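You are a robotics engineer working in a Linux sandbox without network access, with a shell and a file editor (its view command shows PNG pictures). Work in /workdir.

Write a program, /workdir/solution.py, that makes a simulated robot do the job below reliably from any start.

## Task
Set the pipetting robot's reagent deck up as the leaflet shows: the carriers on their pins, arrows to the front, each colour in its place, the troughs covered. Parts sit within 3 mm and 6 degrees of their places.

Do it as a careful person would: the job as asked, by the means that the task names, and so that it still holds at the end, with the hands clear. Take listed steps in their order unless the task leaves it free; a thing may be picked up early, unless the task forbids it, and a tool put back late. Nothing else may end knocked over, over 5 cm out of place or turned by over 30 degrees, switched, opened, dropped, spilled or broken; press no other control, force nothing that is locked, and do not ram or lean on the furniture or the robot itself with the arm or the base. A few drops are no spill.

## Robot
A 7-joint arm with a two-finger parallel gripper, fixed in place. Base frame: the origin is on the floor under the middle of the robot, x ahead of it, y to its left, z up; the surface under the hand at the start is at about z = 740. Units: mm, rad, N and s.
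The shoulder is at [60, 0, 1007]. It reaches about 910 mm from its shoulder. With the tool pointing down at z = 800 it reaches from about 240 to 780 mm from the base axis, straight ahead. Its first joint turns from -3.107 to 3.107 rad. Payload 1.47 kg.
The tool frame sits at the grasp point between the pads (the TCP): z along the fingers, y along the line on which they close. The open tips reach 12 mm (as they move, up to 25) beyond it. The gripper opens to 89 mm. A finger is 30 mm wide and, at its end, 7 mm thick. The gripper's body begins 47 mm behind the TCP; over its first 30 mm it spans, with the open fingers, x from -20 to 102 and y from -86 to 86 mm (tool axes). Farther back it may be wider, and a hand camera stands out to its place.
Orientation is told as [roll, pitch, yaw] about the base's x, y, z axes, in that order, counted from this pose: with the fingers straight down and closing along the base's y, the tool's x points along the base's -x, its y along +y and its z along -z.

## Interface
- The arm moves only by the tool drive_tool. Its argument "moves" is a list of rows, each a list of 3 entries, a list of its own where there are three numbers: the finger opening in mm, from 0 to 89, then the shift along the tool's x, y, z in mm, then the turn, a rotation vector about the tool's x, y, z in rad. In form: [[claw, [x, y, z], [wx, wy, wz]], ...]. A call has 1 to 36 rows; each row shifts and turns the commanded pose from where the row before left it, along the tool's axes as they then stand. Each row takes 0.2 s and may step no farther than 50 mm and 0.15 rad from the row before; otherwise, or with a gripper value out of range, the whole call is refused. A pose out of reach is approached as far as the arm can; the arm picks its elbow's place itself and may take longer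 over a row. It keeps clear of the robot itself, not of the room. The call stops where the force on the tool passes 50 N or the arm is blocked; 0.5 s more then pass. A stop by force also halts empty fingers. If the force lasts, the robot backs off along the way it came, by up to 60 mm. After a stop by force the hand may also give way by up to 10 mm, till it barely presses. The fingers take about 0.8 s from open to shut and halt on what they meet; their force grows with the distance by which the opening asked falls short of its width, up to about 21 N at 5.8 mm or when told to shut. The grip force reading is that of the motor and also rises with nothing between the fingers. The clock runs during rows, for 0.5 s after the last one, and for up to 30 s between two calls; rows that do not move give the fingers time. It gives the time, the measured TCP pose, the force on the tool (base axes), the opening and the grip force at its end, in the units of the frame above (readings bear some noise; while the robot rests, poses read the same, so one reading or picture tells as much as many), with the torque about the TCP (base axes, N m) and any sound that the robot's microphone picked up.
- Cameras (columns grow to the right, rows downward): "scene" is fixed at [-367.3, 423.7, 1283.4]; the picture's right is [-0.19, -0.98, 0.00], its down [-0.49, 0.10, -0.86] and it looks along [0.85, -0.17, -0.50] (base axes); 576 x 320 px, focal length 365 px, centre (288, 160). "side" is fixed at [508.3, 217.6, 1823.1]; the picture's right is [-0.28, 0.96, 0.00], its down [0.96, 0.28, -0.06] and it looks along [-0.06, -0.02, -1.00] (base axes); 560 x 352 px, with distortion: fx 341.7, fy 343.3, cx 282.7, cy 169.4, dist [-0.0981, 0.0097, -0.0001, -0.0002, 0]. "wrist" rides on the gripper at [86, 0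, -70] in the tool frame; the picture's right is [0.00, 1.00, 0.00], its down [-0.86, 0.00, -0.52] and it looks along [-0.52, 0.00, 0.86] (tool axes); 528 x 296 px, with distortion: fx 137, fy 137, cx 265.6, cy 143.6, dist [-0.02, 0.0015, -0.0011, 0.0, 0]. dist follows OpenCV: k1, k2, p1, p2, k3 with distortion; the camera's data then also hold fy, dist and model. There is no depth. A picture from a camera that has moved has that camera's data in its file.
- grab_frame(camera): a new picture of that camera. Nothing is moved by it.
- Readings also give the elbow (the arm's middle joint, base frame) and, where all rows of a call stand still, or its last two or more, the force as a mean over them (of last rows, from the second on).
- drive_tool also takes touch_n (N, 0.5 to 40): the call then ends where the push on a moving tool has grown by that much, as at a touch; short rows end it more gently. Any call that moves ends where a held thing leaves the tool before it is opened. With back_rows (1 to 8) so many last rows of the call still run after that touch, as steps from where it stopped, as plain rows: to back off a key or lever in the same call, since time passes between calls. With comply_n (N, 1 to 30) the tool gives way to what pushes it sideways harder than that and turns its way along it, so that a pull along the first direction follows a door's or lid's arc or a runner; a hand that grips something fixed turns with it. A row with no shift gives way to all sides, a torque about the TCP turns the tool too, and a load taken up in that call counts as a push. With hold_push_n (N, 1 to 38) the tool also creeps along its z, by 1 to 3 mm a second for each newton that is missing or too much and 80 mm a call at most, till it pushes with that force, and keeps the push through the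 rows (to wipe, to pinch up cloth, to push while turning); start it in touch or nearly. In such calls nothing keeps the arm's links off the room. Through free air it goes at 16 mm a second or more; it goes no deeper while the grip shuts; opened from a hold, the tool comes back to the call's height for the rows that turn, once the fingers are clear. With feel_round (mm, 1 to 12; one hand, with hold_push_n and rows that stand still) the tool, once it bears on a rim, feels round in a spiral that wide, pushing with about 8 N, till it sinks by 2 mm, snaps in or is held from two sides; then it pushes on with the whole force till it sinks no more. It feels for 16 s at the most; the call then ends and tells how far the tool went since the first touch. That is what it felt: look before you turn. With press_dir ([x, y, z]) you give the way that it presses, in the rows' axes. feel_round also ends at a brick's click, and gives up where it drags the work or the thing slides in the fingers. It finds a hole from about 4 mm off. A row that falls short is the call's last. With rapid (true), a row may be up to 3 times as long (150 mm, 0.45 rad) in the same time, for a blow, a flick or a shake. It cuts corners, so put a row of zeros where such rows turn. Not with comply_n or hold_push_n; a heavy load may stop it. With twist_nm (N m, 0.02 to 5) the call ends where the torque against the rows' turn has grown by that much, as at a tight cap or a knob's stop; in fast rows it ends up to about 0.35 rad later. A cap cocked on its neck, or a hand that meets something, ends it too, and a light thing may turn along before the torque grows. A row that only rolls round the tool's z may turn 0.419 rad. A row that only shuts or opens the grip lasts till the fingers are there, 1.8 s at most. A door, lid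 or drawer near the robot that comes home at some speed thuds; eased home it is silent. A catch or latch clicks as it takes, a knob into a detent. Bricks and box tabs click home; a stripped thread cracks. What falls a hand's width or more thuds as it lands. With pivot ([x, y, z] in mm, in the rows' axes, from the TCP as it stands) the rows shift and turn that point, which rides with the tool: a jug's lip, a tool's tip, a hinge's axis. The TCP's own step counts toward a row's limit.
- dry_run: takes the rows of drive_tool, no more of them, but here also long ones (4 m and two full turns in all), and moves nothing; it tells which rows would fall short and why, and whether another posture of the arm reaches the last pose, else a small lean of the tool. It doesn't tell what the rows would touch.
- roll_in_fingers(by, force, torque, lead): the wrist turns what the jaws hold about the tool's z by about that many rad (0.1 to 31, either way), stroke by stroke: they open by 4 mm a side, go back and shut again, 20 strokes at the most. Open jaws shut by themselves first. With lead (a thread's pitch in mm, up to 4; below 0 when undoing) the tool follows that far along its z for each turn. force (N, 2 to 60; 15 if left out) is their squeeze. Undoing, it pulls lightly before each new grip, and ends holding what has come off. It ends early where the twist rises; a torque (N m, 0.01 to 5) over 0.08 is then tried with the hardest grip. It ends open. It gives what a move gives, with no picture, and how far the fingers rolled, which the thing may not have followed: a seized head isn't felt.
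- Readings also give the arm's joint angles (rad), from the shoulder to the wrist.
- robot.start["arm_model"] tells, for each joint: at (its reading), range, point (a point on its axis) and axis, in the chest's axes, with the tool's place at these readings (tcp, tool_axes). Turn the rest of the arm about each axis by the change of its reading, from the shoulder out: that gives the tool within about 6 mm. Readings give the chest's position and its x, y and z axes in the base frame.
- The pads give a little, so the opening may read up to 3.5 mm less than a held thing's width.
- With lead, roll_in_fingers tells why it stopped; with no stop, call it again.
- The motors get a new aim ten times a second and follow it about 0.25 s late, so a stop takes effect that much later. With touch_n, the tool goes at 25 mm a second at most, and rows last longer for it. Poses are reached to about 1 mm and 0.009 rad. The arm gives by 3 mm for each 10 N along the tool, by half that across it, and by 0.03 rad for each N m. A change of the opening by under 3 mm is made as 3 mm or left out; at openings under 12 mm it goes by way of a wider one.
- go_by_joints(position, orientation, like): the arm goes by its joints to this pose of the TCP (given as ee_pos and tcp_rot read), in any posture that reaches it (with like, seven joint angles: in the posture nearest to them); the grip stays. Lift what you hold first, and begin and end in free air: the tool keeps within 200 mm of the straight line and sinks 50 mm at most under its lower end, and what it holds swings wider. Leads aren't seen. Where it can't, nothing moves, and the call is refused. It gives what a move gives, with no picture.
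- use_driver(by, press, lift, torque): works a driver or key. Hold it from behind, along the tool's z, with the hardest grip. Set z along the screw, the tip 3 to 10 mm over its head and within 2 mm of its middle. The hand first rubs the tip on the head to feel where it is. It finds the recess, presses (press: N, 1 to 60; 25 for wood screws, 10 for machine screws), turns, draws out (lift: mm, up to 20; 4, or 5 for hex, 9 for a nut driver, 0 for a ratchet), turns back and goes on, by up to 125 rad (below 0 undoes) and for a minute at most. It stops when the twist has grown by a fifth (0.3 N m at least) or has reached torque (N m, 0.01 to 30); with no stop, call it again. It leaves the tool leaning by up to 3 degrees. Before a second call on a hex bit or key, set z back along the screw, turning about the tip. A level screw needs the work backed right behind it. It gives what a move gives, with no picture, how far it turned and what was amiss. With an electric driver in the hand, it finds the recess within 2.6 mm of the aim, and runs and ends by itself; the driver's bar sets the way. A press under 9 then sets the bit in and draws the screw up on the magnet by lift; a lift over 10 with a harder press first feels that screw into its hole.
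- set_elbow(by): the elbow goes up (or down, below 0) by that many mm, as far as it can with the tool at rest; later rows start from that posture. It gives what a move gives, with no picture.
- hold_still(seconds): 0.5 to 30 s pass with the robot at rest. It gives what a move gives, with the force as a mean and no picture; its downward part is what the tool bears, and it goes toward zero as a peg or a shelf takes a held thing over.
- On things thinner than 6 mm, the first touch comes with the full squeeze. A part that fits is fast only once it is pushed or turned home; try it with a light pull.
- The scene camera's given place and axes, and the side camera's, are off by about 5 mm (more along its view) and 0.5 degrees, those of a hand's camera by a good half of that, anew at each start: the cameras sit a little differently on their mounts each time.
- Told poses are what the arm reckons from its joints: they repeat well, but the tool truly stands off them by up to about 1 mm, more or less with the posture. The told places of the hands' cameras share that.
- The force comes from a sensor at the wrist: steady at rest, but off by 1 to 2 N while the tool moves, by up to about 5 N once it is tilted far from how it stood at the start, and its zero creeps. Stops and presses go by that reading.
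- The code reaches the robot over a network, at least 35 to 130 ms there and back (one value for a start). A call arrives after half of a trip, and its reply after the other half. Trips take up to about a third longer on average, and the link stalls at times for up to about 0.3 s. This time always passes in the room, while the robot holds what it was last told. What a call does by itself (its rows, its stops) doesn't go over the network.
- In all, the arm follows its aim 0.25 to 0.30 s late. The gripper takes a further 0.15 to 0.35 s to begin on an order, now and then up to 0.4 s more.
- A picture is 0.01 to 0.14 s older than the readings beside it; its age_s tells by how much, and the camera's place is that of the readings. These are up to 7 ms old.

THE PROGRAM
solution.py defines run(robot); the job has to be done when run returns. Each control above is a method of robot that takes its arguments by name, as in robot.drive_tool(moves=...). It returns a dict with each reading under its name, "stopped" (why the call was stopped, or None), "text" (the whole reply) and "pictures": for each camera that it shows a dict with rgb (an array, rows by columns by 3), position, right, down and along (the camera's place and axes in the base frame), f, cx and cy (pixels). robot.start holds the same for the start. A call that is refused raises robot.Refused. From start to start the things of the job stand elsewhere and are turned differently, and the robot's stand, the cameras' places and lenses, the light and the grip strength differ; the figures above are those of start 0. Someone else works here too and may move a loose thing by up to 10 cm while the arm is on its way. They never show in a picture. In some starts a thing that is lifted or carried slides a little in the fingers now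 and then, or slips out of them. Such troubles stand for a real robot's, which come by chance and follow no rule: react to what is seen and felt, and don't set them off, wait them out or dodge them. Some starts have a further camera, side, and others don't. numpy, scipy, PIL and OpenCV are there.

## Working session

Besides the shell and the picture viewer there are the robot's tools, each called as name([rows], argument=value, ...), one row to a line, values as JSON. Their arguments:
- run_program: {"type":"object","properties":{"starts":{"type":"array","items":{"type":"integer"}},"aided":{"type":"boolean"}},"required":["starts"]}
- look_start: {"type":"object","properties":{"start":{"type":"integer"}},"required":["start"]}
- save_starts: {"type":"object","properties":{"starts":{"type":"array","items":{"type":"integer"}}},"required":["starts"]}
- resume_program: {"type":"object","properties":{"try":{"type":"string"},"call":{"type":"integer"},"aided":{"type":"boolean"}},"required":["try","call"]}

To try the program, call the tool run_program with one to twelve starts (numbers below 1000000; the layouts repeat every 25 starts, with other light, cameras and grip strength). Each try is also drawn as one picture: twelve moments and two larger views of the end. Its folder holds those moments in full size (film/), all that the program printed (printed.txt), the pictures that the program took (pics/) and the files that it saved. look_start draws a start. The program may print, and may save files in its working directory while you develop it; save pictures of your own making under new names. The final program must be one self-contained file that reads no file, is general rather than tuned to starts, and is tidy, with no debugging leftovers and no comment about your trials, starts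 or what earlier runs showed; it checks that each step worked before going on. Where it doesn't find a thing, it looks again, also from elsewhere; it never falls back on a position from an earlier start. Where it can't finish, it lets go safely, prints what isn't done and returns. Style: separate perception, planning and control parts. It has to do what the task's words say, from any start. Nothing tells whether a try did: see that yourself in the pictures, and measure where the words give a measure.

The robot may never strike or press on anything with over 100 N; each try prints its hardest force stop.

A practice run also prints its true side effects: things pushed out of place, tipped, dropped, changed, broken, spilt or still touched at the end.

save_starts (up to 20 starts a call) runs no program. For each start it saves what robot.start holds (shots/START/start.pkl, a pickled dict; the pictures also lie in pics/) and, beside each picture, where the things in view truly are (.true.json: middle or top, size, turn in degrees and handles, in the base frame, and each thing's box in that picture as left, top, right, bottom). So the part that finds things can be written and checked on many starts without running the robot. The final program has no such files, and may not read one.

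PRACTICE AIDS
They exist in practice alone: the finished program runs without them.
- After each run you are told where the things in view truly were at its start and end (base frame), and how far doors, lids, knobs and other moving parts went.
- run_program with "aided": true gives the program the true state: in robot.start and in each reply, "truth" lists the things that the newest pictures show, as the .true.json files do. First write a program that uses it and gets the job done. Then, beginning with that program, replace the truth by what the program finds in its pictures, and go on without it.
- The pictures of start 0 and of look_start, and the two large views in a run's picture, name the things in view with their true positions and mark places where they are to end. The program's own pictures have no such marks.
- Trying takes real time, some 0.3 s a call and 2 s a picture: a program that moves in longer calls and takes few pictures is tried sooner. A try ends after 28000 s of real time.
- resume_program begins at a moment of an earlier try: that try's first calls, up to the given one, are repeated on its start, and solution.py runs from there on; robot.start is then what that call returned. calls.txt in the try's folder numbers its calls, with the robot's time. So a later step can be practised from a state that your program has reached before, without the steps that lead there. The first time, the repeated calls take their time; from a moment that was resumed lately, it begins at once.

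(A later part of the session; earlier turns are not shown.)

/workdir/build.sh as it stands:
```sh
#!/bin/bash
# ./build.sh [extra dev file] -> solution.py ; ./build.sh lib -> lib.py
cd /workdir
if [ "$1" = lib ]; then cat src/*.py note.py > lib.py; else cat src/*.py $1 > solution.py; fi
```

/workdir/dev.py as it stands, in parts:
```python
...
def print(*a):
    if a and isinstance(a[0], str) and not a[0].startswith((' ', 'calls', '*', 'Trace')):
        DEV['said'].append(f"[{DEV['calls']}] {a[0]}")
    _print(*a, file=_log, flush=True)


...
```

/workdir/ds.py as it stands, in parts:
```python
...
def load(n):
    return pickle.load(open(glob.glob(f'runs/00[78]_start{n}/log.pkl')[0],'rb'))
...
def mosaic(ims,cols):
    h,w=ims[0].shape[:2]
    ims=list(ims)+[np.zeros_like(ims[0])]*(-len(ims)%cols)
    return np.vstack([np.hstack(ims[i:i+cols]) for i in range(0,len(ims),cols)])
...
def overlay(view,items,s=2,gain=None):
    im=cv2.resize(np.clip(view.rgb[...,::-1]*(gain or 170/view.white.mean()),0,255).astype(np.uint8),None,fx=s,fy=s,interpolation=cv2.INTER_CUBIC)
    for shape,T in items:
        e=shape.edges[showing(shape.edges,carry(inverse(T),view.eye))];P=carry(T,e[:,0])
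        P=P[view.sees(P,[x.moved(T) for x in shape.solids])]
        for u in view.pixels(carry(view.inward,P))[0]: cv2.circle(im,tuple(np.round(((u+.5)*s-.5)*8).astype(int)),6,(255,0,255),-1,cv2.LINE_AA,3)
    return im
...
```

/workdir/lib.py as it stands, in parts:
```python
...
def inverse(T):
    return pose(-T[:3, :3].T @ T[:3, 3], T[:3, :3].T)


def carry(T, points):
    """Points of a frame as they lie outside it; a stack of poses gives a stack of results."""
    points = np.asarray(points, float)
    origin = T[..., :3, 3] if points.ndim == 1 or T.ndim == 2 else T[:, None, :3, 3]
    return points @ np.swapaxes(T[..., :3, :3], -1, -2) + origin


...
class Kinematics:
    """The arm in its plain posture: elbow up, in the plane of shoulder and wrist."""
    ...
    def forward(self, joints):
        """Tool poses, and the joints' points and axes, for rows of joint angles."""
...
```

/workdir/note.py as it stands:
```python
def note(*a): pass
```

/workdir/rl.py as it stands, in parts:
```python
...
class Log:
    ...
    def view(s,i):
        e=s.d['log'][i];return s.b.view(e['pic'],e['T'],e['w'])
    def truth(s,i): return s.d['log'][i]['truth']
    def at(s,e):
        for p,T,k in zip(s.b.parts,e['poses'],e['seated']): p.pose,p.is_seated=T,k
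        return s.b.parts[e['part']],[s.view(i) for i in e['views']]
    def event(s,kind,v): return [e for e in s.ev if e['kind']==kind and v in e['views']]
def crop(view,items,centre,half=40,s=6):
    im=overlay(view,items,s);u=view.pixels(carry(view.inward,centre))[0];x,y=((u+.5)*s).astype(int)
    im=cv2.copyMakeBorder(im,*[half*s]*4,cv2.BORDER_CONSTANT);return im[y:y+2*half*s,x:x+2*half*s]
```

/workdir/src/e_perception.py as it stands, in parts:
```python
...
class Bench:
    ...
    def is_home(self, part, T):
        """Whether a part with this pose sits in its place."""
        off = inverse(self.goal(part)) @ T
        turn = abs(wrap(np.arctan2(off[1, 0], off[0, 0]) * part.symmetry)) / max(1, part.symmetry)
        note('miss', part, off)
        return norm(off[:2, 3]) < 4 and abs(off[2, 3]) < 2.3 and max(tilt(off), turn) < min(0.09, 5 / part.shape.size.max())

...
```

```bash
cd /workdir; grep -n "" runs/012_start201/dev.txt | sed -n '/green vial/,$p' | awk -F'[][]' '$2>=265' | cut -c1-260 | head -120
```

```text
92:  [268] in hand yellow vial v[83] @[  0. -18. 103.] ERR [-1.9 -0.4 -0.5] yaw -0 tilt 0/1 slid [-0.1  0.  -0.5] -0.000 [2.6 2.6 2.7 2.7 2.6 2.1] c0.81 e0.33 n20
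93:  [269] lowered short 0.2 f [-0.4, -0.5, 3.0] None
94:  [277] find yellow vial v[84, 85] @[ -1. -18.  57.] ERR [-2.6 -0.4 -0.2] yaw -0 tilt 0/0 home 2.53 free 2.53 c0.67 e0.52 n45
95:  [277] miss yellow vial [-0.6  0.  -0. ] tilt 0.000 yaw 0.000
96:  [281] find green vial v[86, 87] @[439. -22.   8.] ERR [-1.7 -1.1 -0.8] yaw -0 tilt 90/89 c0.91 e0.44 n58
97:  [281] plan green vial PARK w18 lean 1.05->1.05 tw 0 grip [  0. -20.  21.] cost 9.87
98:  [284] STOPPED drive_tool: stopped in row 34: the force on the tool passed its limit at 50 N (the | f [-1.1, -1.0, 6.9] w 27.5 j [-0.208, 0.597, -0.572, 1.939, 0.935, 1.707, -2.847]
100:  [290] find green vial v[88, 89] @[438. -22.   8.] ERR [-1.9  0.1 -1.2] yaw -0 tilt 90/89 c0.91 e0.43 n62
101:  [290] plan green vial seat w18 lean 0.79->0.79 tw 0 grip [-0. 22. 61.] cost 4.72
102:  [295] STOPPED drive_tool: stopped in row 7: the force on the tool changed by as much as was aske | f [-0.6, -1.3, 0.8] w 27.3 j [-0.147, 0.489, -0.504, 2.065, 0.836, 1.367, -2.724]
104:  [302] find green vial v[91, 92] @[438. -22.   8.] ERR [-1.8  0.1 -1.2] yaw -0 tilt 90/89 c0.92 e0.44 n56
105:  [302] plan green vial seat w18 lean 1.05->0.52 tw 0 grip [ 0. 20. 66.] cost 5.72
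106:  [305] STOPPED drive_tool: stopped in row 34: the force on the tool passed its limit at 50 N (the | f [-1.5, -0.8, 4.4] w 27.5 j [-0.332, 0.665, -0.483, 1.822, 0.88, 1.71, -2.775]
108:  [311] find green vial v[93, 94] @[439. -22.   8.] ERR [-1.8 -1.  -0.9] yaw -0 tilt 90/89 c0.91 e0.45 n55
109:  [311] plan green vial seat w18 lean 0.79->0.79 tw 0 grip [ 0. 22. 53.] cost 4.47
110:  [321] in hand green vial v[97] @[  0.  18. 101.] ERR [-3.3  0.  -2.1] yaw -0 tilt 0/178 slid [ 0.  -0.  -0.4] 0.000 [3.3 3.3 3.1 3.5 3.1 2.6] c0.52 e0.54 n16
111:  [322] lowered short 13.5 f [-0.4, -0.9, 1.7] stopped in row 13: the force on the tool changed by as much 
112:  [323] felt short 10.8 f [6.8, 3.1, 10.2] None
113:  [324] SHORT by [5.5 2.4 8. ] [ 0.01 -0.01 -0.01] j [0.24 0.7  0.24 1.55 0.6  1.29 0.92]
114:  [326] in hand green vial v[98] @[ -0.  17. 105.] ERR [-2.7 -0.7 -1.8] yaw -0 tilt 0/177 slid [-2.1 -0.  -2.2] -0.000 [2.8 2.8 2.8 2.8 2.6 2.8] c0.47 e0.50 n16
115:  [327] lowered short 13.1 f [0.0, -1.1, 1.3] stopped in row 15: the force on the tool changed by as much 
116:  [328] felt short 12.5 f [0.8, -3.2, 9.0] None
117:  [329] SHORT by [ 2.  -1.1  5. ] [ 0. -0. -0.] j [0.25 0.71 0.24 1.53 0.6  1.28 0.94]
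118:  [331] in hand green vial v[99] @[228.  31.  61.] ERR [-2.7  1.   1. ] yaw -0 tilt 82/90 slid [-1.5  0.  -2.8] -0.144 [1.5 3.2 1.5 1.6 1.9 1.6] c0.68 e0.39 n16
119:  [334] in hand green vial v[100] @[226.  30.  82.] ERR [-1.3 -0.6 -0.6] yaw 0 tilt 6/171 slid [1.3 0.  0.4] 0.101 [2.2 2.2 3.  3.  3.  2.7] c0.50 e0.50 n16
120:  [335] lowered short -0.6 f [0.1, -0.4, 1.9] None
121:  [359] find green vial v9 @[226.  31.  38.] ERR [-0.9 -0.7  1. ] yaw 0 tilt 0/180 c0.73 e0.37 n62
122:  [359] find blue vial v9 @[ 359. -161.   32.] ERR [-0.1 -1.6  2.6] yaw 0 tilt 0/0 c0.65 e0.37 n63
123:  [359] find tip rack v9 @[281. 220.  24.] ERR [-2.9  1.3  0.9] yaw 0 tilt 0/0 c0.72 e0.48 n56
124:  [359] find used tip cup v9 @[ 275. -170.   31.] ERR [-0.3 -1.6  3.9] yaw -0 tilt 0/0 c0.86 e0.38 n78
125:  [363] find green vial v[110, 111] @[226.  31.  36.] ERR [-1.3 -0.7 -1.6] yaw 0 tilt 0/180 c0.83 e0.46 n58
126:  [363] plan green vial seat w18 lean 0.00->0.00 tw 0 grip [ 0.  0. 51.] cost 0.35
127:  [373] in hand green vial v[114] @[ -0.  17. 103.] ERR [-1.6  0.3 -0.9] yaw 0 tilt 0/180 slid [ 0.   0.1 -2.2] -0.000 [2.5 2.5 2.5 2.2 2.2 2.1] c0.67 e0.39 n20
128:  [374] lowered short 14.3 f [0.3, 0.0, 0.5] stopped in row 14: the force on the tool changed by as much 
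129:  [375] felt short 14.2 f [-2.1, -0.7, 7.5] None
130:  [376] SHORT by [0.4 1.5 4.3] [0. 0. 0.] j [ 0.59  0.49  0.16  1.75 -0.1   0.9   0.79]
131:  [378] in hand green vial v[115] @[ -0.  18. 103.] ERR [-1.4  0.3 -0. ] yaw -0 tilt 0/179 slid [ 0.   0.  -1.2] 0.000 [2.4 2.4 2.  2.5 2.3 2.1] c0.66 e0.35 n20
132:  [379] lowered short 15.0 f [-0.3, -0.2, 0.4] stopped in row 14: the force on the tool changed by as much 
133:  [380] felt short 15.1 f [0.8, -2.4, 8.4] None
134:  [381] SHORT by [ 1.9 -0.4  6.5] [-0.   -0.01 -0.01] j [ 0.59  0.47  0.16  1.78 -0.09  0.9   0.78]
135:  [383] in hand green vial v[116] @[225.  29.  83.] ERR [-1.3  0.4 -0.2] yaw -0 tilt 0/179 slid [ 0.   0.  -0.3] 0.000 [2.6 2.6 2.3 2.2 2.5 2.1] c0.73 e0.35 n20
136:  [384] lowered short 0.0 f [0.2, 0.0, 0.7] None
137:  [392] find green vial v[117, 118] @[225.  29.  36.] ERR [-2.4 -0.5 -1.6] yaw -0 tilt 0/180 c0.85 e0.47 n62
138:  [392] plan green vial seat w18 lean 0.00->0.00 tw 0 grip [ 0.  0. 51.] cost 0.35
139:  [402] in hand green vial v[121] @[ -1.  18. 102.] ERR [-3.1 -0.1 -2.9] yaw -0 tilt 0/179 slid [ 0.1  0.  -0.7] 0.000 [2.5 2.5 2.4 2.6 2.6 2.3] c0.71 e0.36 n20
140:  [403] lowered short 13.5 f [0.0, 0.0, 0.6] stopped in row 15: the force on the tool changed by as much 
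141:  [404] felt short 13.2 f [-1.7, 0.4, 6.1] None
142:  [405] SHORT by [-0.7  1.7  4.1] [ 0.01 -0.01 -0.  ] j [ 0.63  0.49  0.12  1.74 -0.07  0.93  0.77]
143:  [407] in hand green vial v[122] @[  0.  18. 102.] ERR [-3.1 -0.2 -2.6] yaw 0 tilt 0/179 slid [0.  0.1 0.1] 0.000 [2.5 2.5 2.5 2.2 2.3 1.9] c0.69 e0.35 n20
144:  [408] lowered short 12.8 f [-0.3, 0.0, 0.9] stopped in row 14: the force on the tool changed by as much 
145:  [409] felt short 12.8 f [0.7, -2.7, 7.8] None
146:  [410] SHORT by [ 2.4 -0.4  6. ] [ 0.   -0.01 -0.  ] j [ 0.63  0.46  0.12  1.8  -0.07  0.88  0.78]
147:  [412] in hand green vial v[123] @[225.  30.  82.] ERR [-3.1  0.2 -2.5] yaw -0 tilt 0/179 slid [-0.  0.  0.] 0.000 [2.8 2.8 2.8 2.6 2.4 2.3] c0.76 e0.38 n20
148:  [413] lowered short -0.6 f [0.0, -0.1, -0.3] None
149:  [421] find green vial v[124, 125] @[225.  30.  35.] ERR [-2.8  0.2 -2. ] yaw 0 tilt 0/180 c0.81 e0.45 n60
150:  [421] plan green vial seat w18 lean 0.00->0.00 tw 0 grip [ 0.  0. 51.] cost 0.35
151:  [431] in hand green vial v[128] @[  0.  18. 103.] ERR [-2.1 -0.1 -2.1] yaw -0 tilt 0/179 slid [ 0.1  0.  -1.8] 0.000 [2.6 2.6 2.6 2.5 2.7 2.2] c0.70 e0.37 n20
152:  [432] lowered short 14.0 f [-0.1, -0.5, 1.1] stopped in row 14: the force on the tool changed by as much 
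153:  [433] felt short 14.0 f [-3.2, 1.5, 7.3] None
154:  [434] SHORT by [-1.8  3.   5.3] [ 0.01 -0.    0.  ] j [ 0.64  0.5   0.1   1.73 -0.07  0.92  0.76]
155:  [436] in hand green vial v[129] @[  0.  18. 101.] ERR [-2.8  0.2 -1.7] yaw 0 tilt 0/179 slid [0.  0.  0.4] 0.000 [2.5 2.5 2.5 2.4 2.3 2. ] c0.71 e0.36 n20
156:  [437] lowered short 13.4 f [0.0, 0.0, 0.5] stopped in row 14: the force on the tool changed by as much 
157:  [438] felt short 13.3 f [1.3, -2.5, 8.2] None
158:  [439] SHORT by [ 3.  -0.5  5.9] [-0.   -0.01 -0.  ] j [ 0.64  0.45  0.11  1.8  -0.06  0.89  0.77]
159:  [440] STOPPED drive_tool: stopped in row 11: the held thing left the tool; the commanded pose is | f [0.4, 0.0, 0.0] w 0.0 j [0.321, 0.175, 0.012, 2.203, -0.002, 0.766, 0.065]
161:  [448] find green vial v[130, 131] @[221.  32.  36.] ERR [-2.7 -0.  -1.4] yaw 0 tilt 0/180 c0.82 e0.47 n61
162:  [448] plan green vial seat w18 lean 0.00->0.00 tw 0 grip [ 0.  0. 51.] cost 0.35
163:  [458] in hand green vial v[134] @[  0.  17. 101.] ERR [-3.6 -0.1 -2.7] yaw 0 tilt 0/179 slid [ 0.1  0.1 -0.4] 0.000 [2.3 2.3 2.4 2.6 2.6 2.2] c0.70 e0.33 n20
164:  [459] lowered short 13.3 f [0.2, -0.5, 0.7] stopped in row 14: the force on the tool changed by as much 
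165:  [460] felt short 13.3 f [-1.5, 1.3, 6.8] None
166:  [461] SHORT by [0.2 2.8 5.5] [ 0.01 -0.    0.  ] j [ 0.67  0.48  0.07  1.75 -0.04  0.91  0.75]
167:  [463] in hand green vial v[135] @[ -0.  18. 101.] ERR [-2.7  0.3 -2.7] yaw 0 tilt 0/180 slid [0.  0.1 0.3] 0.000 [2.5 2.5 2.5 2.5 2.5 1.9] c0.72 e0.34 n20
168:  [464] lowered short 13.0 f [0.4, 0.0, 0.6] stopped in row 14: the force on the tool changed by as much 
169:  [465] felt short 12.7 f [2.6, -0.5, 8.7] None
170:  [466] SHORT by [3.2 0.2 6.8] [ 0.01 -0.01 -0.  ] j [ 0.66  0.45  0.07  1.81 -0.04  0.88  0.75]
171:  [468] in hand green vial v[136] @[226.  30.  83.] ERR [-2.9  0.6 -2.2] yaw 0 tilt 0/179 slid [ 0.   0.  -1.1] 0.000 [2.7 2.7 2.5 2.4 2.2 2.5] c0.74 e0.36 n20
172:  [469] lowered short -0.5 f [-0.2, 0.0, 0.0] None
173:  [477] find green vial v[137, 138] @[226.  30.  34.] ERR [-2.1 -0.4 -3.1] yaw -0 tilt 0/180 c0.80 e0.42 n52
174:  [477] plan green vial seat w18 lean 0.00->0.00 tw 0 grip [ 0.  0. 51.] cost 0.35
175:  [487] in hand green vial v[141] @[  0.  19. 104.] ERR [-2.9 -0.1 -2.1] yaw 0 tilt 0/180 slid [ 0.   0.  -2.4] 0.000 [2.8 2.8 2.7 2.6 2.2 2.8] c0.71 e0.40 n20
176:  [488] lowered short 13.5 f [-0.1, 0.0, 0.8] stopped in row 14: the force on the tool changed by as much 
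177:  [489] felt short 13.6 f [0.3, -2.7, 8.8] None
178:  [490] SHORT by [2.  0.1 6.3] [0. 0. 0.] j [ 0.67  0.47  0.08  1.78 -0.04  0.89  0.76]
179:  [492] in hand green vial v[142] @[ -0.  18. 102.] ERR [-2.9  0.4 -2.9] yaw -0 tilt 0/179 slid [0.  0.1 0.6] 0.000 [2.5 2.5 2.6 2.4 2.4 2.2] c0.69 e0.37 n20
180:  [493] lowered short 12.7 f [0.1, 0.0, 0.6] stopped in row 14: the force on the tool changed by as much 
181:  [494] felt short 13.0 f [-0.2, -2.8, 9.2] None
182:  [495] SHORT by [ 2.2 -0.3  5.8] [-0.   -0.01  0.  ] j [ 0.66  0.47  0.08  1.77 -0.04  0.9   0.76]
183:  [497] in hand green vial v[143] @[225.  31.  84.] ERR [-1.9  0.4 -1.5] yaw -0 tilt 0/179 slid [ 0.   0.  -1.6] 0.000 [2.5 2.5 2.5 2.3 2.3 2.4] c0.73 e0.34 n20
184:  [498] lowered short -0.9 f [0.4, 0.2, 0.4] None
185:  [522] find green vial v9 @[226.  30.  38.] ERR [-1.2 -0.6  0.8] yaw -0 tilt 0/180 c0.72 e0.38 n62
186:  [522] find blue vial v9 @[ 359. -161.   32.] ERR [-0.1 -1.8  2.5] yaw 0 tilt 0/0 c0.63 e0.37 n63
187:  [522] find tip rack v9 @[281. 220.  24.] ERR [-2.9  1.2  0.8] yaw 0 tilt 0/0 c0.72 e0.46 n56
188:  [522] find used tip cup v9 @[ 275. -170.   31.] ERR [-0.5 -1.8  3.8] yaw -0 tilt 0/0 c0.87 e0.39 n78
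189:  [526] find green vial v[153, 154] @[225.  29.  35.] ERR [-2.  -0.1 -2.5] yaw 0 tilt 0/180 c0.82 e0.42 n52
190:  [526] plan green vial seat w18 lean 0.00->0.00 tw 0 grip [ 0.  0. 51.] cost 0.35
191:  [536] in hand green vial v[157] @[  0.  18. 103.] ERR [-2.9 -0.1 -3.3] yaw 0 tilt 0/179 slid [ 0.   0.1 -1.6] 0.000 [2.7 2.7 2.7 2.9 3.  2.3] c0.72 e0.37 n20
192:  [537] lowered short 13.1 f [0.1, 0.1, 0.7] stopped in row 15: the force on the tool changed by as much 
193:  [538] felt short 12.9 f [-2.3, 0.4, 7.5] None
194:  [539] SHORT by [-0.8  2.2  5. ] [0. 0. 0.] j [ 0.55  0.5   0.2   1.74 -0.12  0.91  0.79]
195:  [541] in hand green vial v[158] @[  0.  17. 100.] ERR [-3.3 -0.1 -3.2] yaw 0 tilt 0/180 slid [0.  0.1 1.7] 0.000 [2.3 2.3 2.3 2.4 2.4 2.2] c0.71 e0.33 n20
196:  [542] lowered short 13.1 f [0.5, 0.2, 0.4] stopped in row 14: the force on the tool changed by as much 
197:  [543] felt short 12.9 f [-2.2, -3.4, 8.7] None
198:  [544] SHORT by [ 0.6 -0.2  4.8] [ 0. -0. -0.] j [ 0.57  0.49  0.19  1.75 -0.12  0.92  0.81]
199:  [546] in hand green vial v[159] @[225.  30.  82.] ERR [-2.8  0.1 -2.3] yaw 0 tilt 0/178 slid [-0.   0.1  0. ] 0.000 [2.8 2.8 2.5 2.5 2.2 2.4] c0.76 e0.37 n20
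200:  [547] lowered short -0.1 f [0.2, 0.0, -0.1] None
201:  [555] find green vial v[160, 161] @[226.  30.  36.] ERR [-2.7  0.  -1.6] yaw -0 tilt 0/180 c0.82 e0.47 n62
202:  [555] plan green vial seat w18 lean 0.00->0.00 tw 0 grip [ 0.  0. 51.] cost 0.35
203:  [565] in hand green vial v[164] @[  0.  18. 103.] ERR [-2.7  0.1 -2.5] yaw 0 tilt 0/179 slid [ 0.   0.1 -1. ] 0.000 [2.6 2.6 2.8 2.4 2.7 2.3] c0.71 e0.37 n20
204:  [566] lowered short 13.5 f [0.2, 0.0, 0.5] stopped in row 14: the force on the tool changed by as much 
205:  [567] felt short 10.5 f [1.7, 3.1, 5.9] None
206:  [568] SHORT by [1.4 2.3 5.5] [ 0.01 -0.01 -0.  ] j [ 0.57  0.5   0.17  1.74 -0.1   0.92  0.78]
207:  [570] in hand green vial v[165] @[ -0.  17. 101.] ERR [-4.5  0.4 -4.5] yaw -0 tilt 14/166 slid [-1.5  0.1  1.4] -0.248 [1.1 2.7 2.5 2.4 2.4 2.8] c0.75 e0.33 n20
208:  [573] in hand green vial v[166] @[  0.  18. 102.] ERR [-3.2 -0.  -5.2] yaw -0 tilt 0/179 slid [-0.   0.  -0.4] 0.000 [2.2 2.2 2.1 2.3 2.2 2.5] c0.77 e0.25 n20
209:  [574] lowered short 19.6 f [0.2, -0.3, 0.2] stopped in row 12: the force on the tool changed by as much 
210:  [575] STOPPED drive_tool: stopped in row 4: it sank and bears again, or is held from two sides;  | f [-0.2, 0.1, 0.7] w 15.9 j [0.688, 0.398, 0.093, 1.993, -0.379, 0.607, 1.065]
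211:  [575] felt short 11.2 f [-0.2, 0.1, 0.7] stopped in row 4: it sank and bears again, or is held from t
212:  [578] in hand green vial v[167] @[224.  30.  85.] ERR [-3.2  0.1 -3.1] yaw -0 tilt 0/177 slid [ 0.3 -0.  -1.6] 0.000 [2.7 2.7 2.6 2.6 2.7 2.7] c0.82 e0.31 n20
213:  [579] lowered short -1.1 f [-0.1, 0.0, -0.1] None
214:  [587] find green vial v[168, 169] @[225.  32.  34.] ERR [-2.3 -0.5 -3.2] yaw 0 tilt 0/180 c0.81 e0.42 n52
215:  [587] plan green vial seat w18 lean 0.00->0.00 tw 0 grip [ 0.  0. 51.] cost 0.35
```

View /workdir/runs/012_start201/film.png

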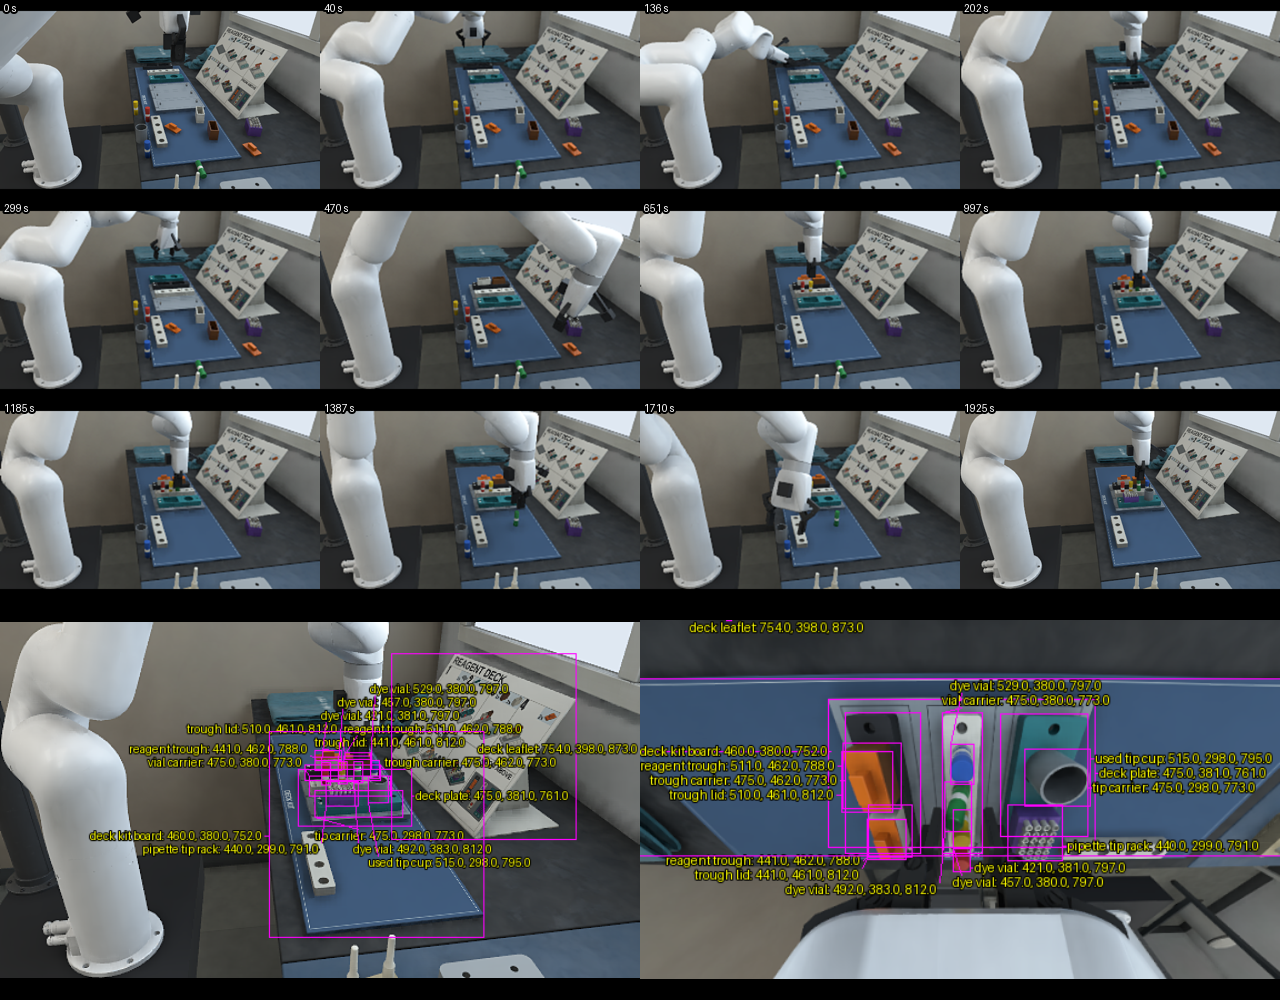

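```bash
cd /workdir; sed -n '280,312p' runs/012_start201/calls.txt | cut -c1-250; cat rl.py; ls runs/012_start201; cat ds.py | head -80
```

```text
280 672.5 s drive_tool
281 672.6 s grab_frame
282 678.6 s drive_tool
283 680.8 s drive_tool
284 688.1 s drive_tool
285 690.0 s drive_tool
286 692.0 s drive_tool
287 696.4 s drive_tool
288 696.4 s grab_frame
289 702.5 s drive_tool
290 702.5 s grab_frame
291 712.1 s drive_tool
292 714.1 s drive_tool
293 720.9 s drive_tool
294 720.9 s grab_frame
295 723.0 s drive_tool
296 724.8 s drive_tool
297 726.7 s drive_tool
298 728.6 s drive_tool
299 733.0 s drive_tool
300 733.1 s grab_frame
301 739.2 s drive_tool
302 739.2 s grab_frame
303 750.1 s drive_tool
304 752.1 s drive_tool
305 759.5 s drive_tool
306 761.5 s drive_tool
307 763.4 s drive_tool
308 768.0 s drive_tool
309 768.0 s grab_frame
310 774.2 s drive_tool
311 774.2 s grab_frame
312 784.4 s drive_tool
"""helpers for run logs"""
from ds import *
import lib,sys,time
np.set_printoptions(precision=2,suppress=True,linewidth=170)
class Log:
    def __init__(s,name):
        s.d=pickle.load(open(glob.glob(f'runs/{name}*/log.pkl')[0],'rb'));s.b=b=Bench()
        b._lay_deck(s.d['deck']);b.leaflet,b.mount,b.white=s.d['leaflet'],s.d['mount'],s.d['white'];s.ev=s.d['events']
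    def view(s,i):
        e=s.d['log'][i];return s.b.view(e['pic'],e['T'],e['w'])
    def truth(s,i): return s.d['log'][i]['truth']
    def at(s,e):
        for p,T,k in zip(s.b.parts,e['poses'],e['seated']): p.pose,p.is_seated=T,k
        return s.b.parts[e['part']],[s.view(i) for i in e['views']]
    def event(s,kind,v): return [e for e in s.ev if e['kind']==kind and v in e['views']]
def crop(view,items,centre,half=40,s=6):
    im=overlay(view,items,s);u=view.pixels(carry(view.inward,centre))[0];x,y=((u+.5)*s).astype(int)
    im=cv2.copyMakeBorder(im,*[half*s]*4,cv2.BORDER_CONSTANT);return im[y:y+2*half*s,x:x+2*half*s]
calls.txt
dev.txt
film
film.png
log.pkl
pics
printed.txt
solution.py
import pickle,glob,numpy as np,cv2
def load(n):
    return pickle.load(open(glob.glob(f'runs/00[78]_start{n}/log.pkl')[0],'rb'))
ALL=[100,101,102,104,105,106,107,109,111,112,115,116,117,121,123]
def mosaic(ims,cols):
    h,w=ims[0].shape[:2]
    ims=list(ims)+[np.zeros_like(ims[0])]*(-len(ims)%cols)
    return np.vstack([np.hstack(ims[i:i+cols]) for i in range(0,len(ims),cols)])
from lib import *
def views_of(d): return [View(e['pic'],e['T'],e['w']) for e in d['log']]
def tr(d,name): return [t for t in d['truth'] if t['name']==name]
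def truth_pose(t): return pose((*t['centre'][:2],t['foot_top_z'][0]),Z*np.radians(t['yaw']))
def deck_truth(d):
    T=truth_pose(tr(d,'deck plate')[0]);T[2,3]=740;return T
def overlay(view,items,s=2,gain=None):
    im=cv2.resize(np.clip(view.rgb[...,::-1]*(gain or 170/view.white.mean()),0,255).astype(np.uint8),None,fx=s,fy=s,interpolation=cv2.INTER_CUBIC)
    for shape,T in items:
        e=shape.edges[showing(shape.edges,carry(inverse(T),view.eye))];P=carry(T,e[:,0])
        P=P[view.sees(P,[x.moved(T) for x in shape.solids])]
        for u in view.pixels(carry(view.inward,P))[0]: cv2.circle(im,tuple(np.round(((u+.5)*s-.5)*8).astype(int)),6,(255,0,255),-1,cv2.LINE_AA,3)
    return im
NAMES={'trough carrier':'trough carrier','vial carrier':'vial carrier','tip carrier':'tip carrier','trough':'reagent trough','lid':'trough lid','vial':'dye vial','cup':'used tip cup','rack':'pipette tip rack'}
def kind(name):
    if name.startswith('lid'): return 'trough lid'
    return NAMES.get(name) or NAMES[name.split()[-1]]
def error(part,T,truth):
    c=carry(T,part.shape.middle)
    t=min([t for t in truth if t['name']==kind(part.name)],key=lambda t:norm(c-t['centre']))
    per={0:1e-9,1:360,2:180}[part.symmetry]
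    dy=(np.degrees(np.arctan2(T[1,0],T[0,0]))-t['yaw']+per/2)%per-per/2
    return c-t['centre'],dy,np.degrees(tilt(T))-t['tilt'],t
def judge(shape,T,V,solids=()):
    so=[s.moved(T) for s in shape.solids]+list(solids)
    c,e,n=matches(shape,T[None],V,.7,1,so);return np.r_[c,e,c*(e+.05)*np.sqrt(n)]
```

```bash
cd /workdir; cat > q10.py <<'E'
import json,glob,numpy as np
for s in range(25):
    things={}
    for f in glob.glob(f'shots/{s}/pics/*.true.json')+glob.glob(f'shots/{100+s}/pics/*.true.json'):
        d=json.load(open(f)); d=d if isinstance(d,list) else d.get('things',d)
        for t in d: things[(t['name'],tuple(np.round(np.array(t.get('centre',t.get('top')))/10)))]=t
    pl=[t for t in things.values() if t['name']=='deck plate'][0]
    a=np.radians(pl['yaw']); R=np.array([[np.cos(a),-np.sin(a)],[np.sin(a),np.cos(a)]])
    out=[]
    for t in things.values():
        if t['name'] not in ('deck plate','trough carrier','vial carrier','tip carrier','reagent trough','trough lid','dye vial','pipette tip rack','used tip cup','deck kit board','deck leaflet'):
            c=np.array(t.get('centre',t.get('top'))); p=(c[:2]-np.array(pl['centre'][:2]))@R
            out.append(f"{t['name']} ({p[0]:.0f},{p[1]:.0f},{c[2]-740:.0f}) {np.round(t['size']).astype(int).tolist()}")
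    print(s,pl['yaw'],'; '.join(out))
E
python3 q10.py | cut -c1-420
```

```text
Traceback (most recent call last):
  File "/workdir/q10.py", line 13, in <module>
    out.append(f"{t['name']} ({p[0]:.0f},{p[1]:.0f},{c[2]-740:.0f}) {np.round(t['size']).astype(int).tolist()}")
                                                                              ~^^^^^^^^
KeyError: 'size'
```

```bash
cd /workdir; f=$(ls shots/1/pics/*.true.json | head -1); python3 -c "
import json;d=json.load(open('$f'));print(d[0] if isinstance(d,list) else str(d)[:600])"; sed -i "s/{np.round(t\['size'\]).astype(int).tolist()}/{t.get('size') or t.get('size_mm') or ''} {t.get('foot_top_z')}/" q10.py; python3 q10.py | cut -c1-520
```

```text
{'time_s': 0.0, 'things': [{'name': 'deck plate', 'centre': [475.0, 380.0, 761.0], 'size': [250.0, 200.0, 27.0], 'yaw': -90.0, 'tilt': 0, 'foot_top_z': [748.0, 775.0], 'box': [180, 158, 300, 215]}, {'name': 'trough carrier', 'centre': [458.0, 761.0, 758.0], 'size': [40.0, 174.0, 20.0], 'yaw': 87.0, 'tilt': 0, 'foot_top_z': [748.0, 768.0], 'box': [141, 135, 201, 154]}, {'name': 'vial carrier', 'centre': [475.0, 667.0, 758.0], 'size': [34.0, 174.0, 20.0], 'yaw': -90.0, 'tilt': 0, 'foot_top_z': [748.0, 768.0], 'box': [159, 141, 219, 162]}, {'name': 'tip carrier', 'centre': [475.0, 578.0, 758.0], 
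0 -45.0 teal lab t-shirt (-359,298,44)  None
1 -90.0 draining peg (540,-66,53) [14.0, 14.0, 94.0] [746.0, 840.0]
2 -45.0 
3 -46.0 draining peg (544,-90,53) [14.0, 14.0, 94.0] [746.0, 840.0]; draining peg (543,-42,53) [14.0, 14.0, 94.0] [746.0, 840.0]
4 -45.0 
5 -90.0 draining peg (540,-66,53) [14.0, 14.0, 94.0] [746.0, 840.0]; draining peg (540,-114,53) [14.0, 14.0, 94.0] [746.0, 840.0]
6 -90.0 
7 -90.0 
8 -45.0 
9 -45.0 
10 -45.0 
11 -45.0 
12 -45.0 draining peg (541,-114,53) [14.0, 14.0, 94.0] [746.0, 840.0]; draining peg (541,-66,53) [14.0, 14.0, 94.0] [746.0, 840.0]
13 -90.0 draining peg (540,-114,53) [14.0, 14.0, 94.0] [746.0, 840.0]; draining peg (540,-66,53) [14.0, 14.0, 94.0] [746.0, 840.0]
14 -45.0 
15 -45.0 draining peg (540,-115,53) [14.0, 14.0, 94.0] [746.0, 840.0]
16 -45.0 draining peg (540,-113,53) [14.0, 14.0, 94.0] [746.0, 840.0]
17 -45.0 draining peg (540,-114,53) [14.0, 14.0, 94.0] [746.0, 840.0]; draining peg (540,-66,53) [14.0, 14.0, 94.0] [746.0, 840.0]
18 -90.0 
19 -45.0 
20 -45.0 teal lab t-shirt (-358,298,44)  None
21 -90.0 
22 -90.0 
23 -90.0 
24 -45.0 teal lab t-shirt (-358,297,44)  None
```

```bash
cd /workdir; export OMP_NUM_THREADS=1 OPENBLAS_NUM_THREADS=1; ./build.sh lib; cat > q11.py <<'E'
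from rl import *
L=Log('012_start201')
ims=[overlay(L.view(i),[],1) for i in (86,87,88,89,90,91,92,93,94,95,96,97)]
cv2.imwrite('v/a.png',mosaic(ims,3))
K=Kinematics(L.d['start'])
for j in ([-0.208, 0.597, -0.572, 1.939, 0.935, 1.707, -2.847],[-0.147, 0.489, -0.504, 2.065, 0.836, 1.367, -2.724],[-0.332, 0.665, -0.483, 1.822, 0.88, 1.71, -2.775]):
    T,p,a=K.forward(np.array([j])); D=inverse(L.b.deck)
    print((D@T[0])[:3].round(2)); print(carry(D,p[0]).round(0))
E
python3 q11.py
```

```text
[[ -0.5   -0.    -0.87 497.98]
 [ -0.05   1.     0.02 -23.95]
 [  0.87   0.05  -0.5   94.04]]
[[ 377. -414.  267.]
 [ 377. -414.  267.]
 [ 412. -254.  509.]
 [ 447. -224.  485.]
 [ 676.  -56.  278.]
 [ 676.  -56.  278.]
 [ 628.  -28.  168.]]
[[ -0.71   0.01  -0.71 497.49]
 [  0.01   1.    -0.   -22.69]
 [  0.71  -0.01  -0.71  58.42]]
[[ 377. -414.  267.]
 [ 377. -414.  267.]
 [ 398. -278.  526.]
 [ 429. -242.  504.]
 [ 623.  -52.  282.]
 [ 623.  -52.  282.]
 [ 604.  -22.  164.]]
[[ -0.51   0.01  -0.86 529.43]
 [  0.01   1.     0.   -18.95]
 [  0.86  -0.01  -0.51  81.52]]
[[ 377. -414.  267.]
 [ 377. -414.  267.]
 [ 437. -244.  498.]
 [ 472. -217.  469.]
 [ 704.  -46.  269.]
 [ 704.  -46.  269.]
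 [ 658.  -20.  158.]]
```

View /workdir/v/a.png

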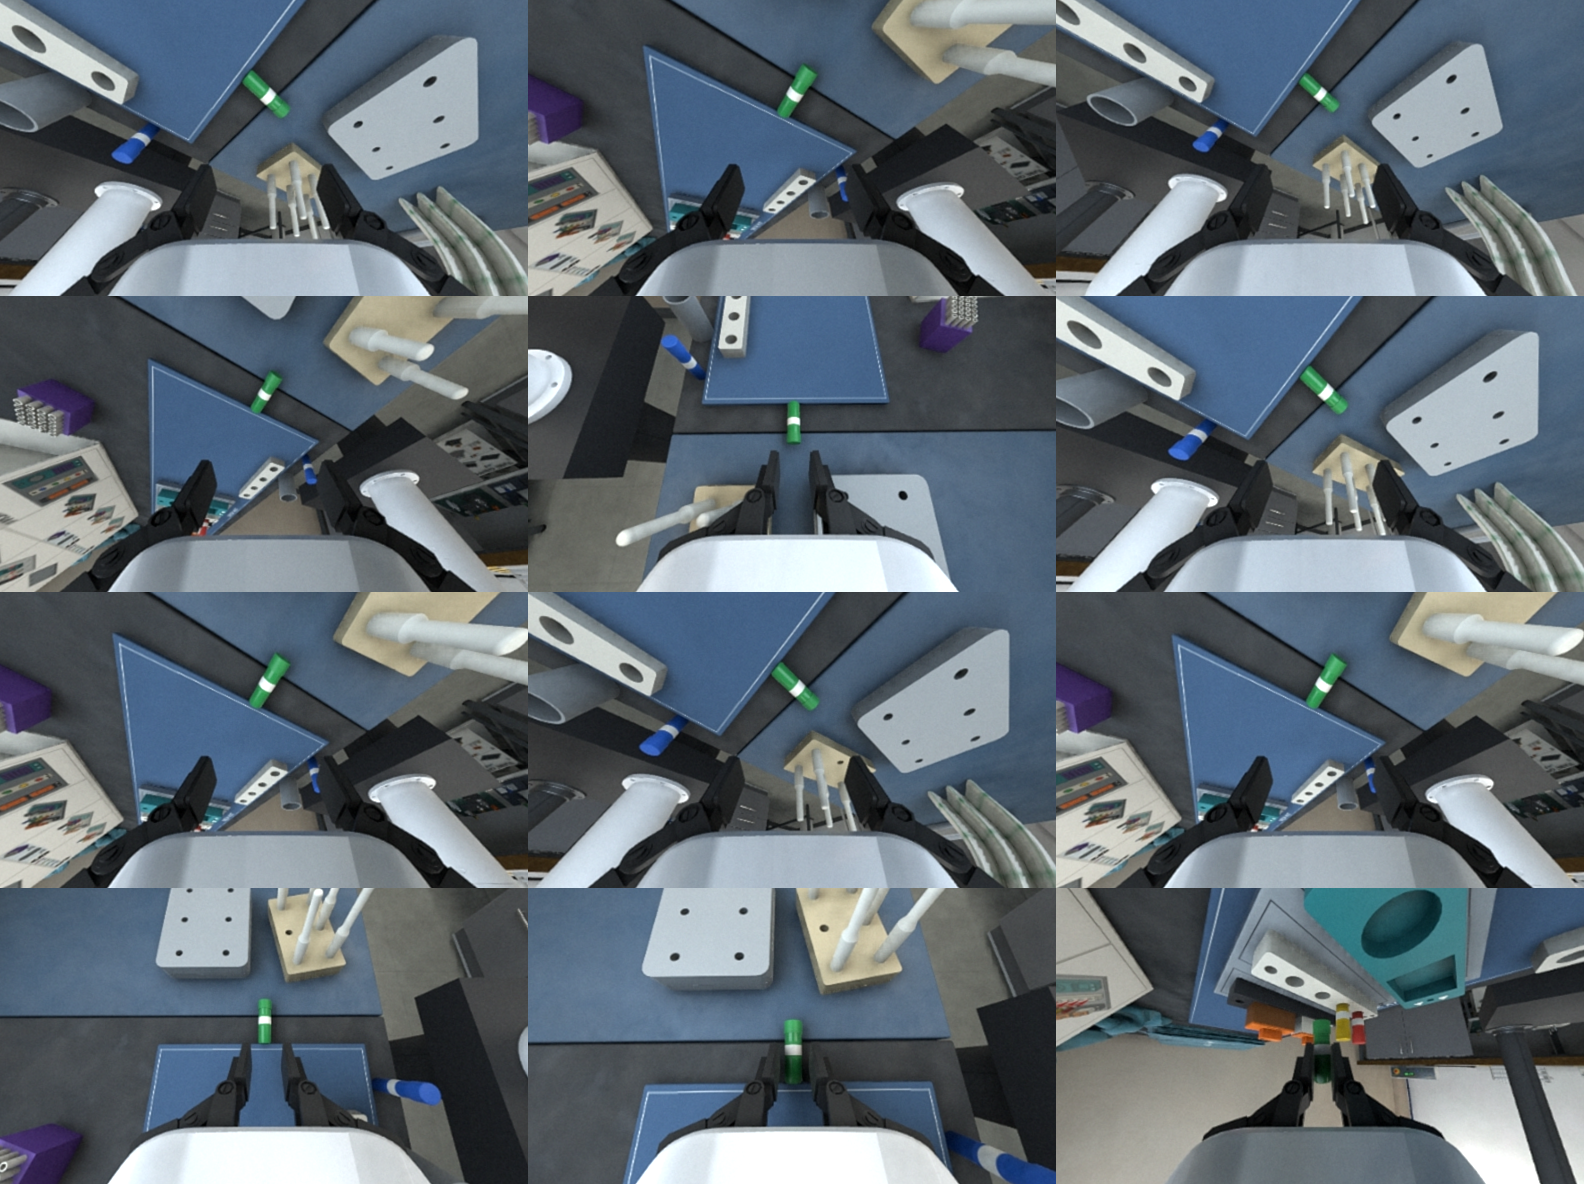

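```bash
cd /workdir; export OMP_NUM_THREADS=1 OPENBLAS_NUM_THREADS=1; cat > q12.py <<'E'
from rl import *
ims=[]
for name in ['012_start201','012_start200','012_start206','012_start217','011_start221','011_start203','011_start205']:
    L=Log(name); ws=[]
    for e in L.ev:
        if e['kind']=='in hand':
            p=L.b.parts[e['part']]; ws.append(f"{p.name[:9]}:{L.d['log'][e['views'][0]]['w']}")
    print(name,' '.join(ws[:24]))
L=Log('012_start201')
for v in (86,88,91,93,110,117):
    e=L.event('find',v)[0];p,V=L.at(e)
    for w in V: ims.append(crop(w,[],carry(e['T'],p.shape.middle),32,4))
L=Log('011_start221')
for e in L.ev:
    p=L.b.parts[e['part']]
    if e['kind']=='find' and p.name.endswith('vial') and len(e['views'])==2 and len(ims)<24 and not L.b.is_home(p,e['T']) :
        p,V=L.at(e)
        for w in V: ims.append(crop(w,[],carry(e['T'],p.shape.middle),32,4))
cv2.imwrite('v/a.png',mosaic(ims,6))
print([t for t in Log('012_start201').truth(86) if t['name']=='dye vial'])
E
python3 q12.py 2>&1 | tail -12 | cut -c1-600
```

```text
011_start205 trough ca:40.0 vial carr:34.1 tip carri:56.0 white tro:58.0 brown tro:27.9 lid of th:12.0 lid of th:12.0 red vial:17.6 yellow vi:17.6 green via:17.2 blue vial:17.6 used tip :37.6 tip rack:43.9
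Traceback (most recent call last):
  File "/workdir/q12.py", line 16, in <module>
    if e['kind']=='find' and p.name.endswith('vial') and len(e['views'])==2 and len(ims)<24 and not L.b.is_home(p,e['T']) :
                                                                                                    ~~~~~~~~~~~^^^^^^^^^^
  File "/workdir/lib.py", line 893, in is_home
    off = inverse(self.goal(part)) @ T
                  ~~~~~~~~~^^^^^^
  File "/workdir/lib.py", line 889, in goal
    return (self.deck if part.bearer is None else part.bearer.pose) @ pose(part.seat)
           ~~~~~~~~~~~~~~~~~~~~~~~~~~~~~~~~~~~~~~~~~~~~~~~~~~~~~~~~~^~~~~~~~~~~~~~~~~
ValueError: matmul: Input operand 0 does not have enough dimensions (has 0, gufunc core with signature (n?,k),(k,m?)->(n?,m?) requires 1)
```

```bash
cd /workdir; export OMP_NUM_THREADS=1 OPENBLAS_NUM_THREADS=1; sed -i "s/ and not L.b.is_home(p,e\['T'\]) :/:/" q12.py; python3 q12.py 2>&1 | tail -12 | cut -c1-600
```

```text
012_start201 trough ca:40.0 trough ca:40.0 vial carr:33.9 tip carri:55.7 white tro:28.1 brown tro:28.1 lid of th:11.9 lid of th:11.9 red vial:17.7 yellow vi:17.1 green via:15.9 green via:15.9 green via:15.9 green via:15.9 green via:15.9 green via:15.9 green via:15.9 green via:15.9 green via:15.7 green via:15.7 green via:15.9 green via:15.9 green via:15.9 green via:15.9
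012_start200 trough ca:40.0 vial carr:34.1 tip carri:55.6 white tro:27.9 brown tro:27.9 lid of th:12.0 lid of th:12.0 red vial:17.2 yellow vi:17.6 green via:17.6 blue vial:17.6 used tip :37.2 tip rack:43.9
012_start206 trough ca:40.0 vial carr:34.0 tip carri:55.6 white tro:28.1 brown tro:28.1 lid of th:12.1 lid of th:12.1 red vial:17.6 yellow vi:17.3 green via:17.6 blue vial:17.6 used tip :38.0 tip rack:58.0
012_start217 trough ca:40.0 trough ca:40.0 vial carr:34.0 tip carri:55.6 white tro:28.1 brown tro:28.1 lid of th:12.1 lid of th:12.1 red vial:17.6 yellow vi:17.6 green via:17.3 blue vial:17.3 used tip :38.0 tip rack:58.0 tip rack:58.0
011_start221 trough ca:40.0 vial carr:34.1 tip carri:55.6 white tro:28.1 brown tro:28.1 lid of th:28.1 lid of th:12.0 red vial:17.2 yellow vi:17.7 green via:15.6 green via:17.7 blue vial:17.7 used tip :37.7 tip rack:45.2 tip rack:44.7 tip rack:44.7 tip rack:44.7 tip rack:43.9
011_start203 trough ca:39.9 vial carr:34.0 tip carri:55.6 white tro:27.9 brown tro:27.9 lid of th:12.0 lid of th:12.0 red vial:17.6 yellow vi:17.6 green via:17.6 blue vial:17.2 used tip :37.2 tip rack:44.1
011_start205 trough ca:40.0 vial carr:34.1 tip carri:56.0 white tro:58.0 brown tro:27.9 lid of th:12.0 lid of th:12.0 red vial:17.6 yellow vi:17.6 green via:17.2 blue vial:17.6 used tip :37.6 tip rack:43.9
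[{'name': 'dye vial', 'centre': [421.0, 380.0, 797.0], 'size': [18.0, 18.0, 59.0], 'yaw': -22.0, 'tilt': 0, 'foot_top_z': [768.0, 827.0]}, {'name': 'dye vial', 'centre': [457.0, 380.0, 797.0], 'size': [18.0, 18.0, 59.0], 'yaw': -62.0, 'tilt': 0, 'foot_top_z': [768.0, 827.0]}, {'name': 'dye vial', 'centre': [455.0, -59.0, 749.0], 'size': [18.0, 18.0, 59.0], 'yaw': 177.0, 'tilt': 89, 'foot_top_z': [736.0, 761.0]}, {'name': 'dye vial', 'centre': [314.0, 21.0, 769.0], 'size': [18.0, 18.0, 59.0], 'yaw': 164.0, 'tilt': 0, 'foot_top_z': [740.0, 799.0]}]
```

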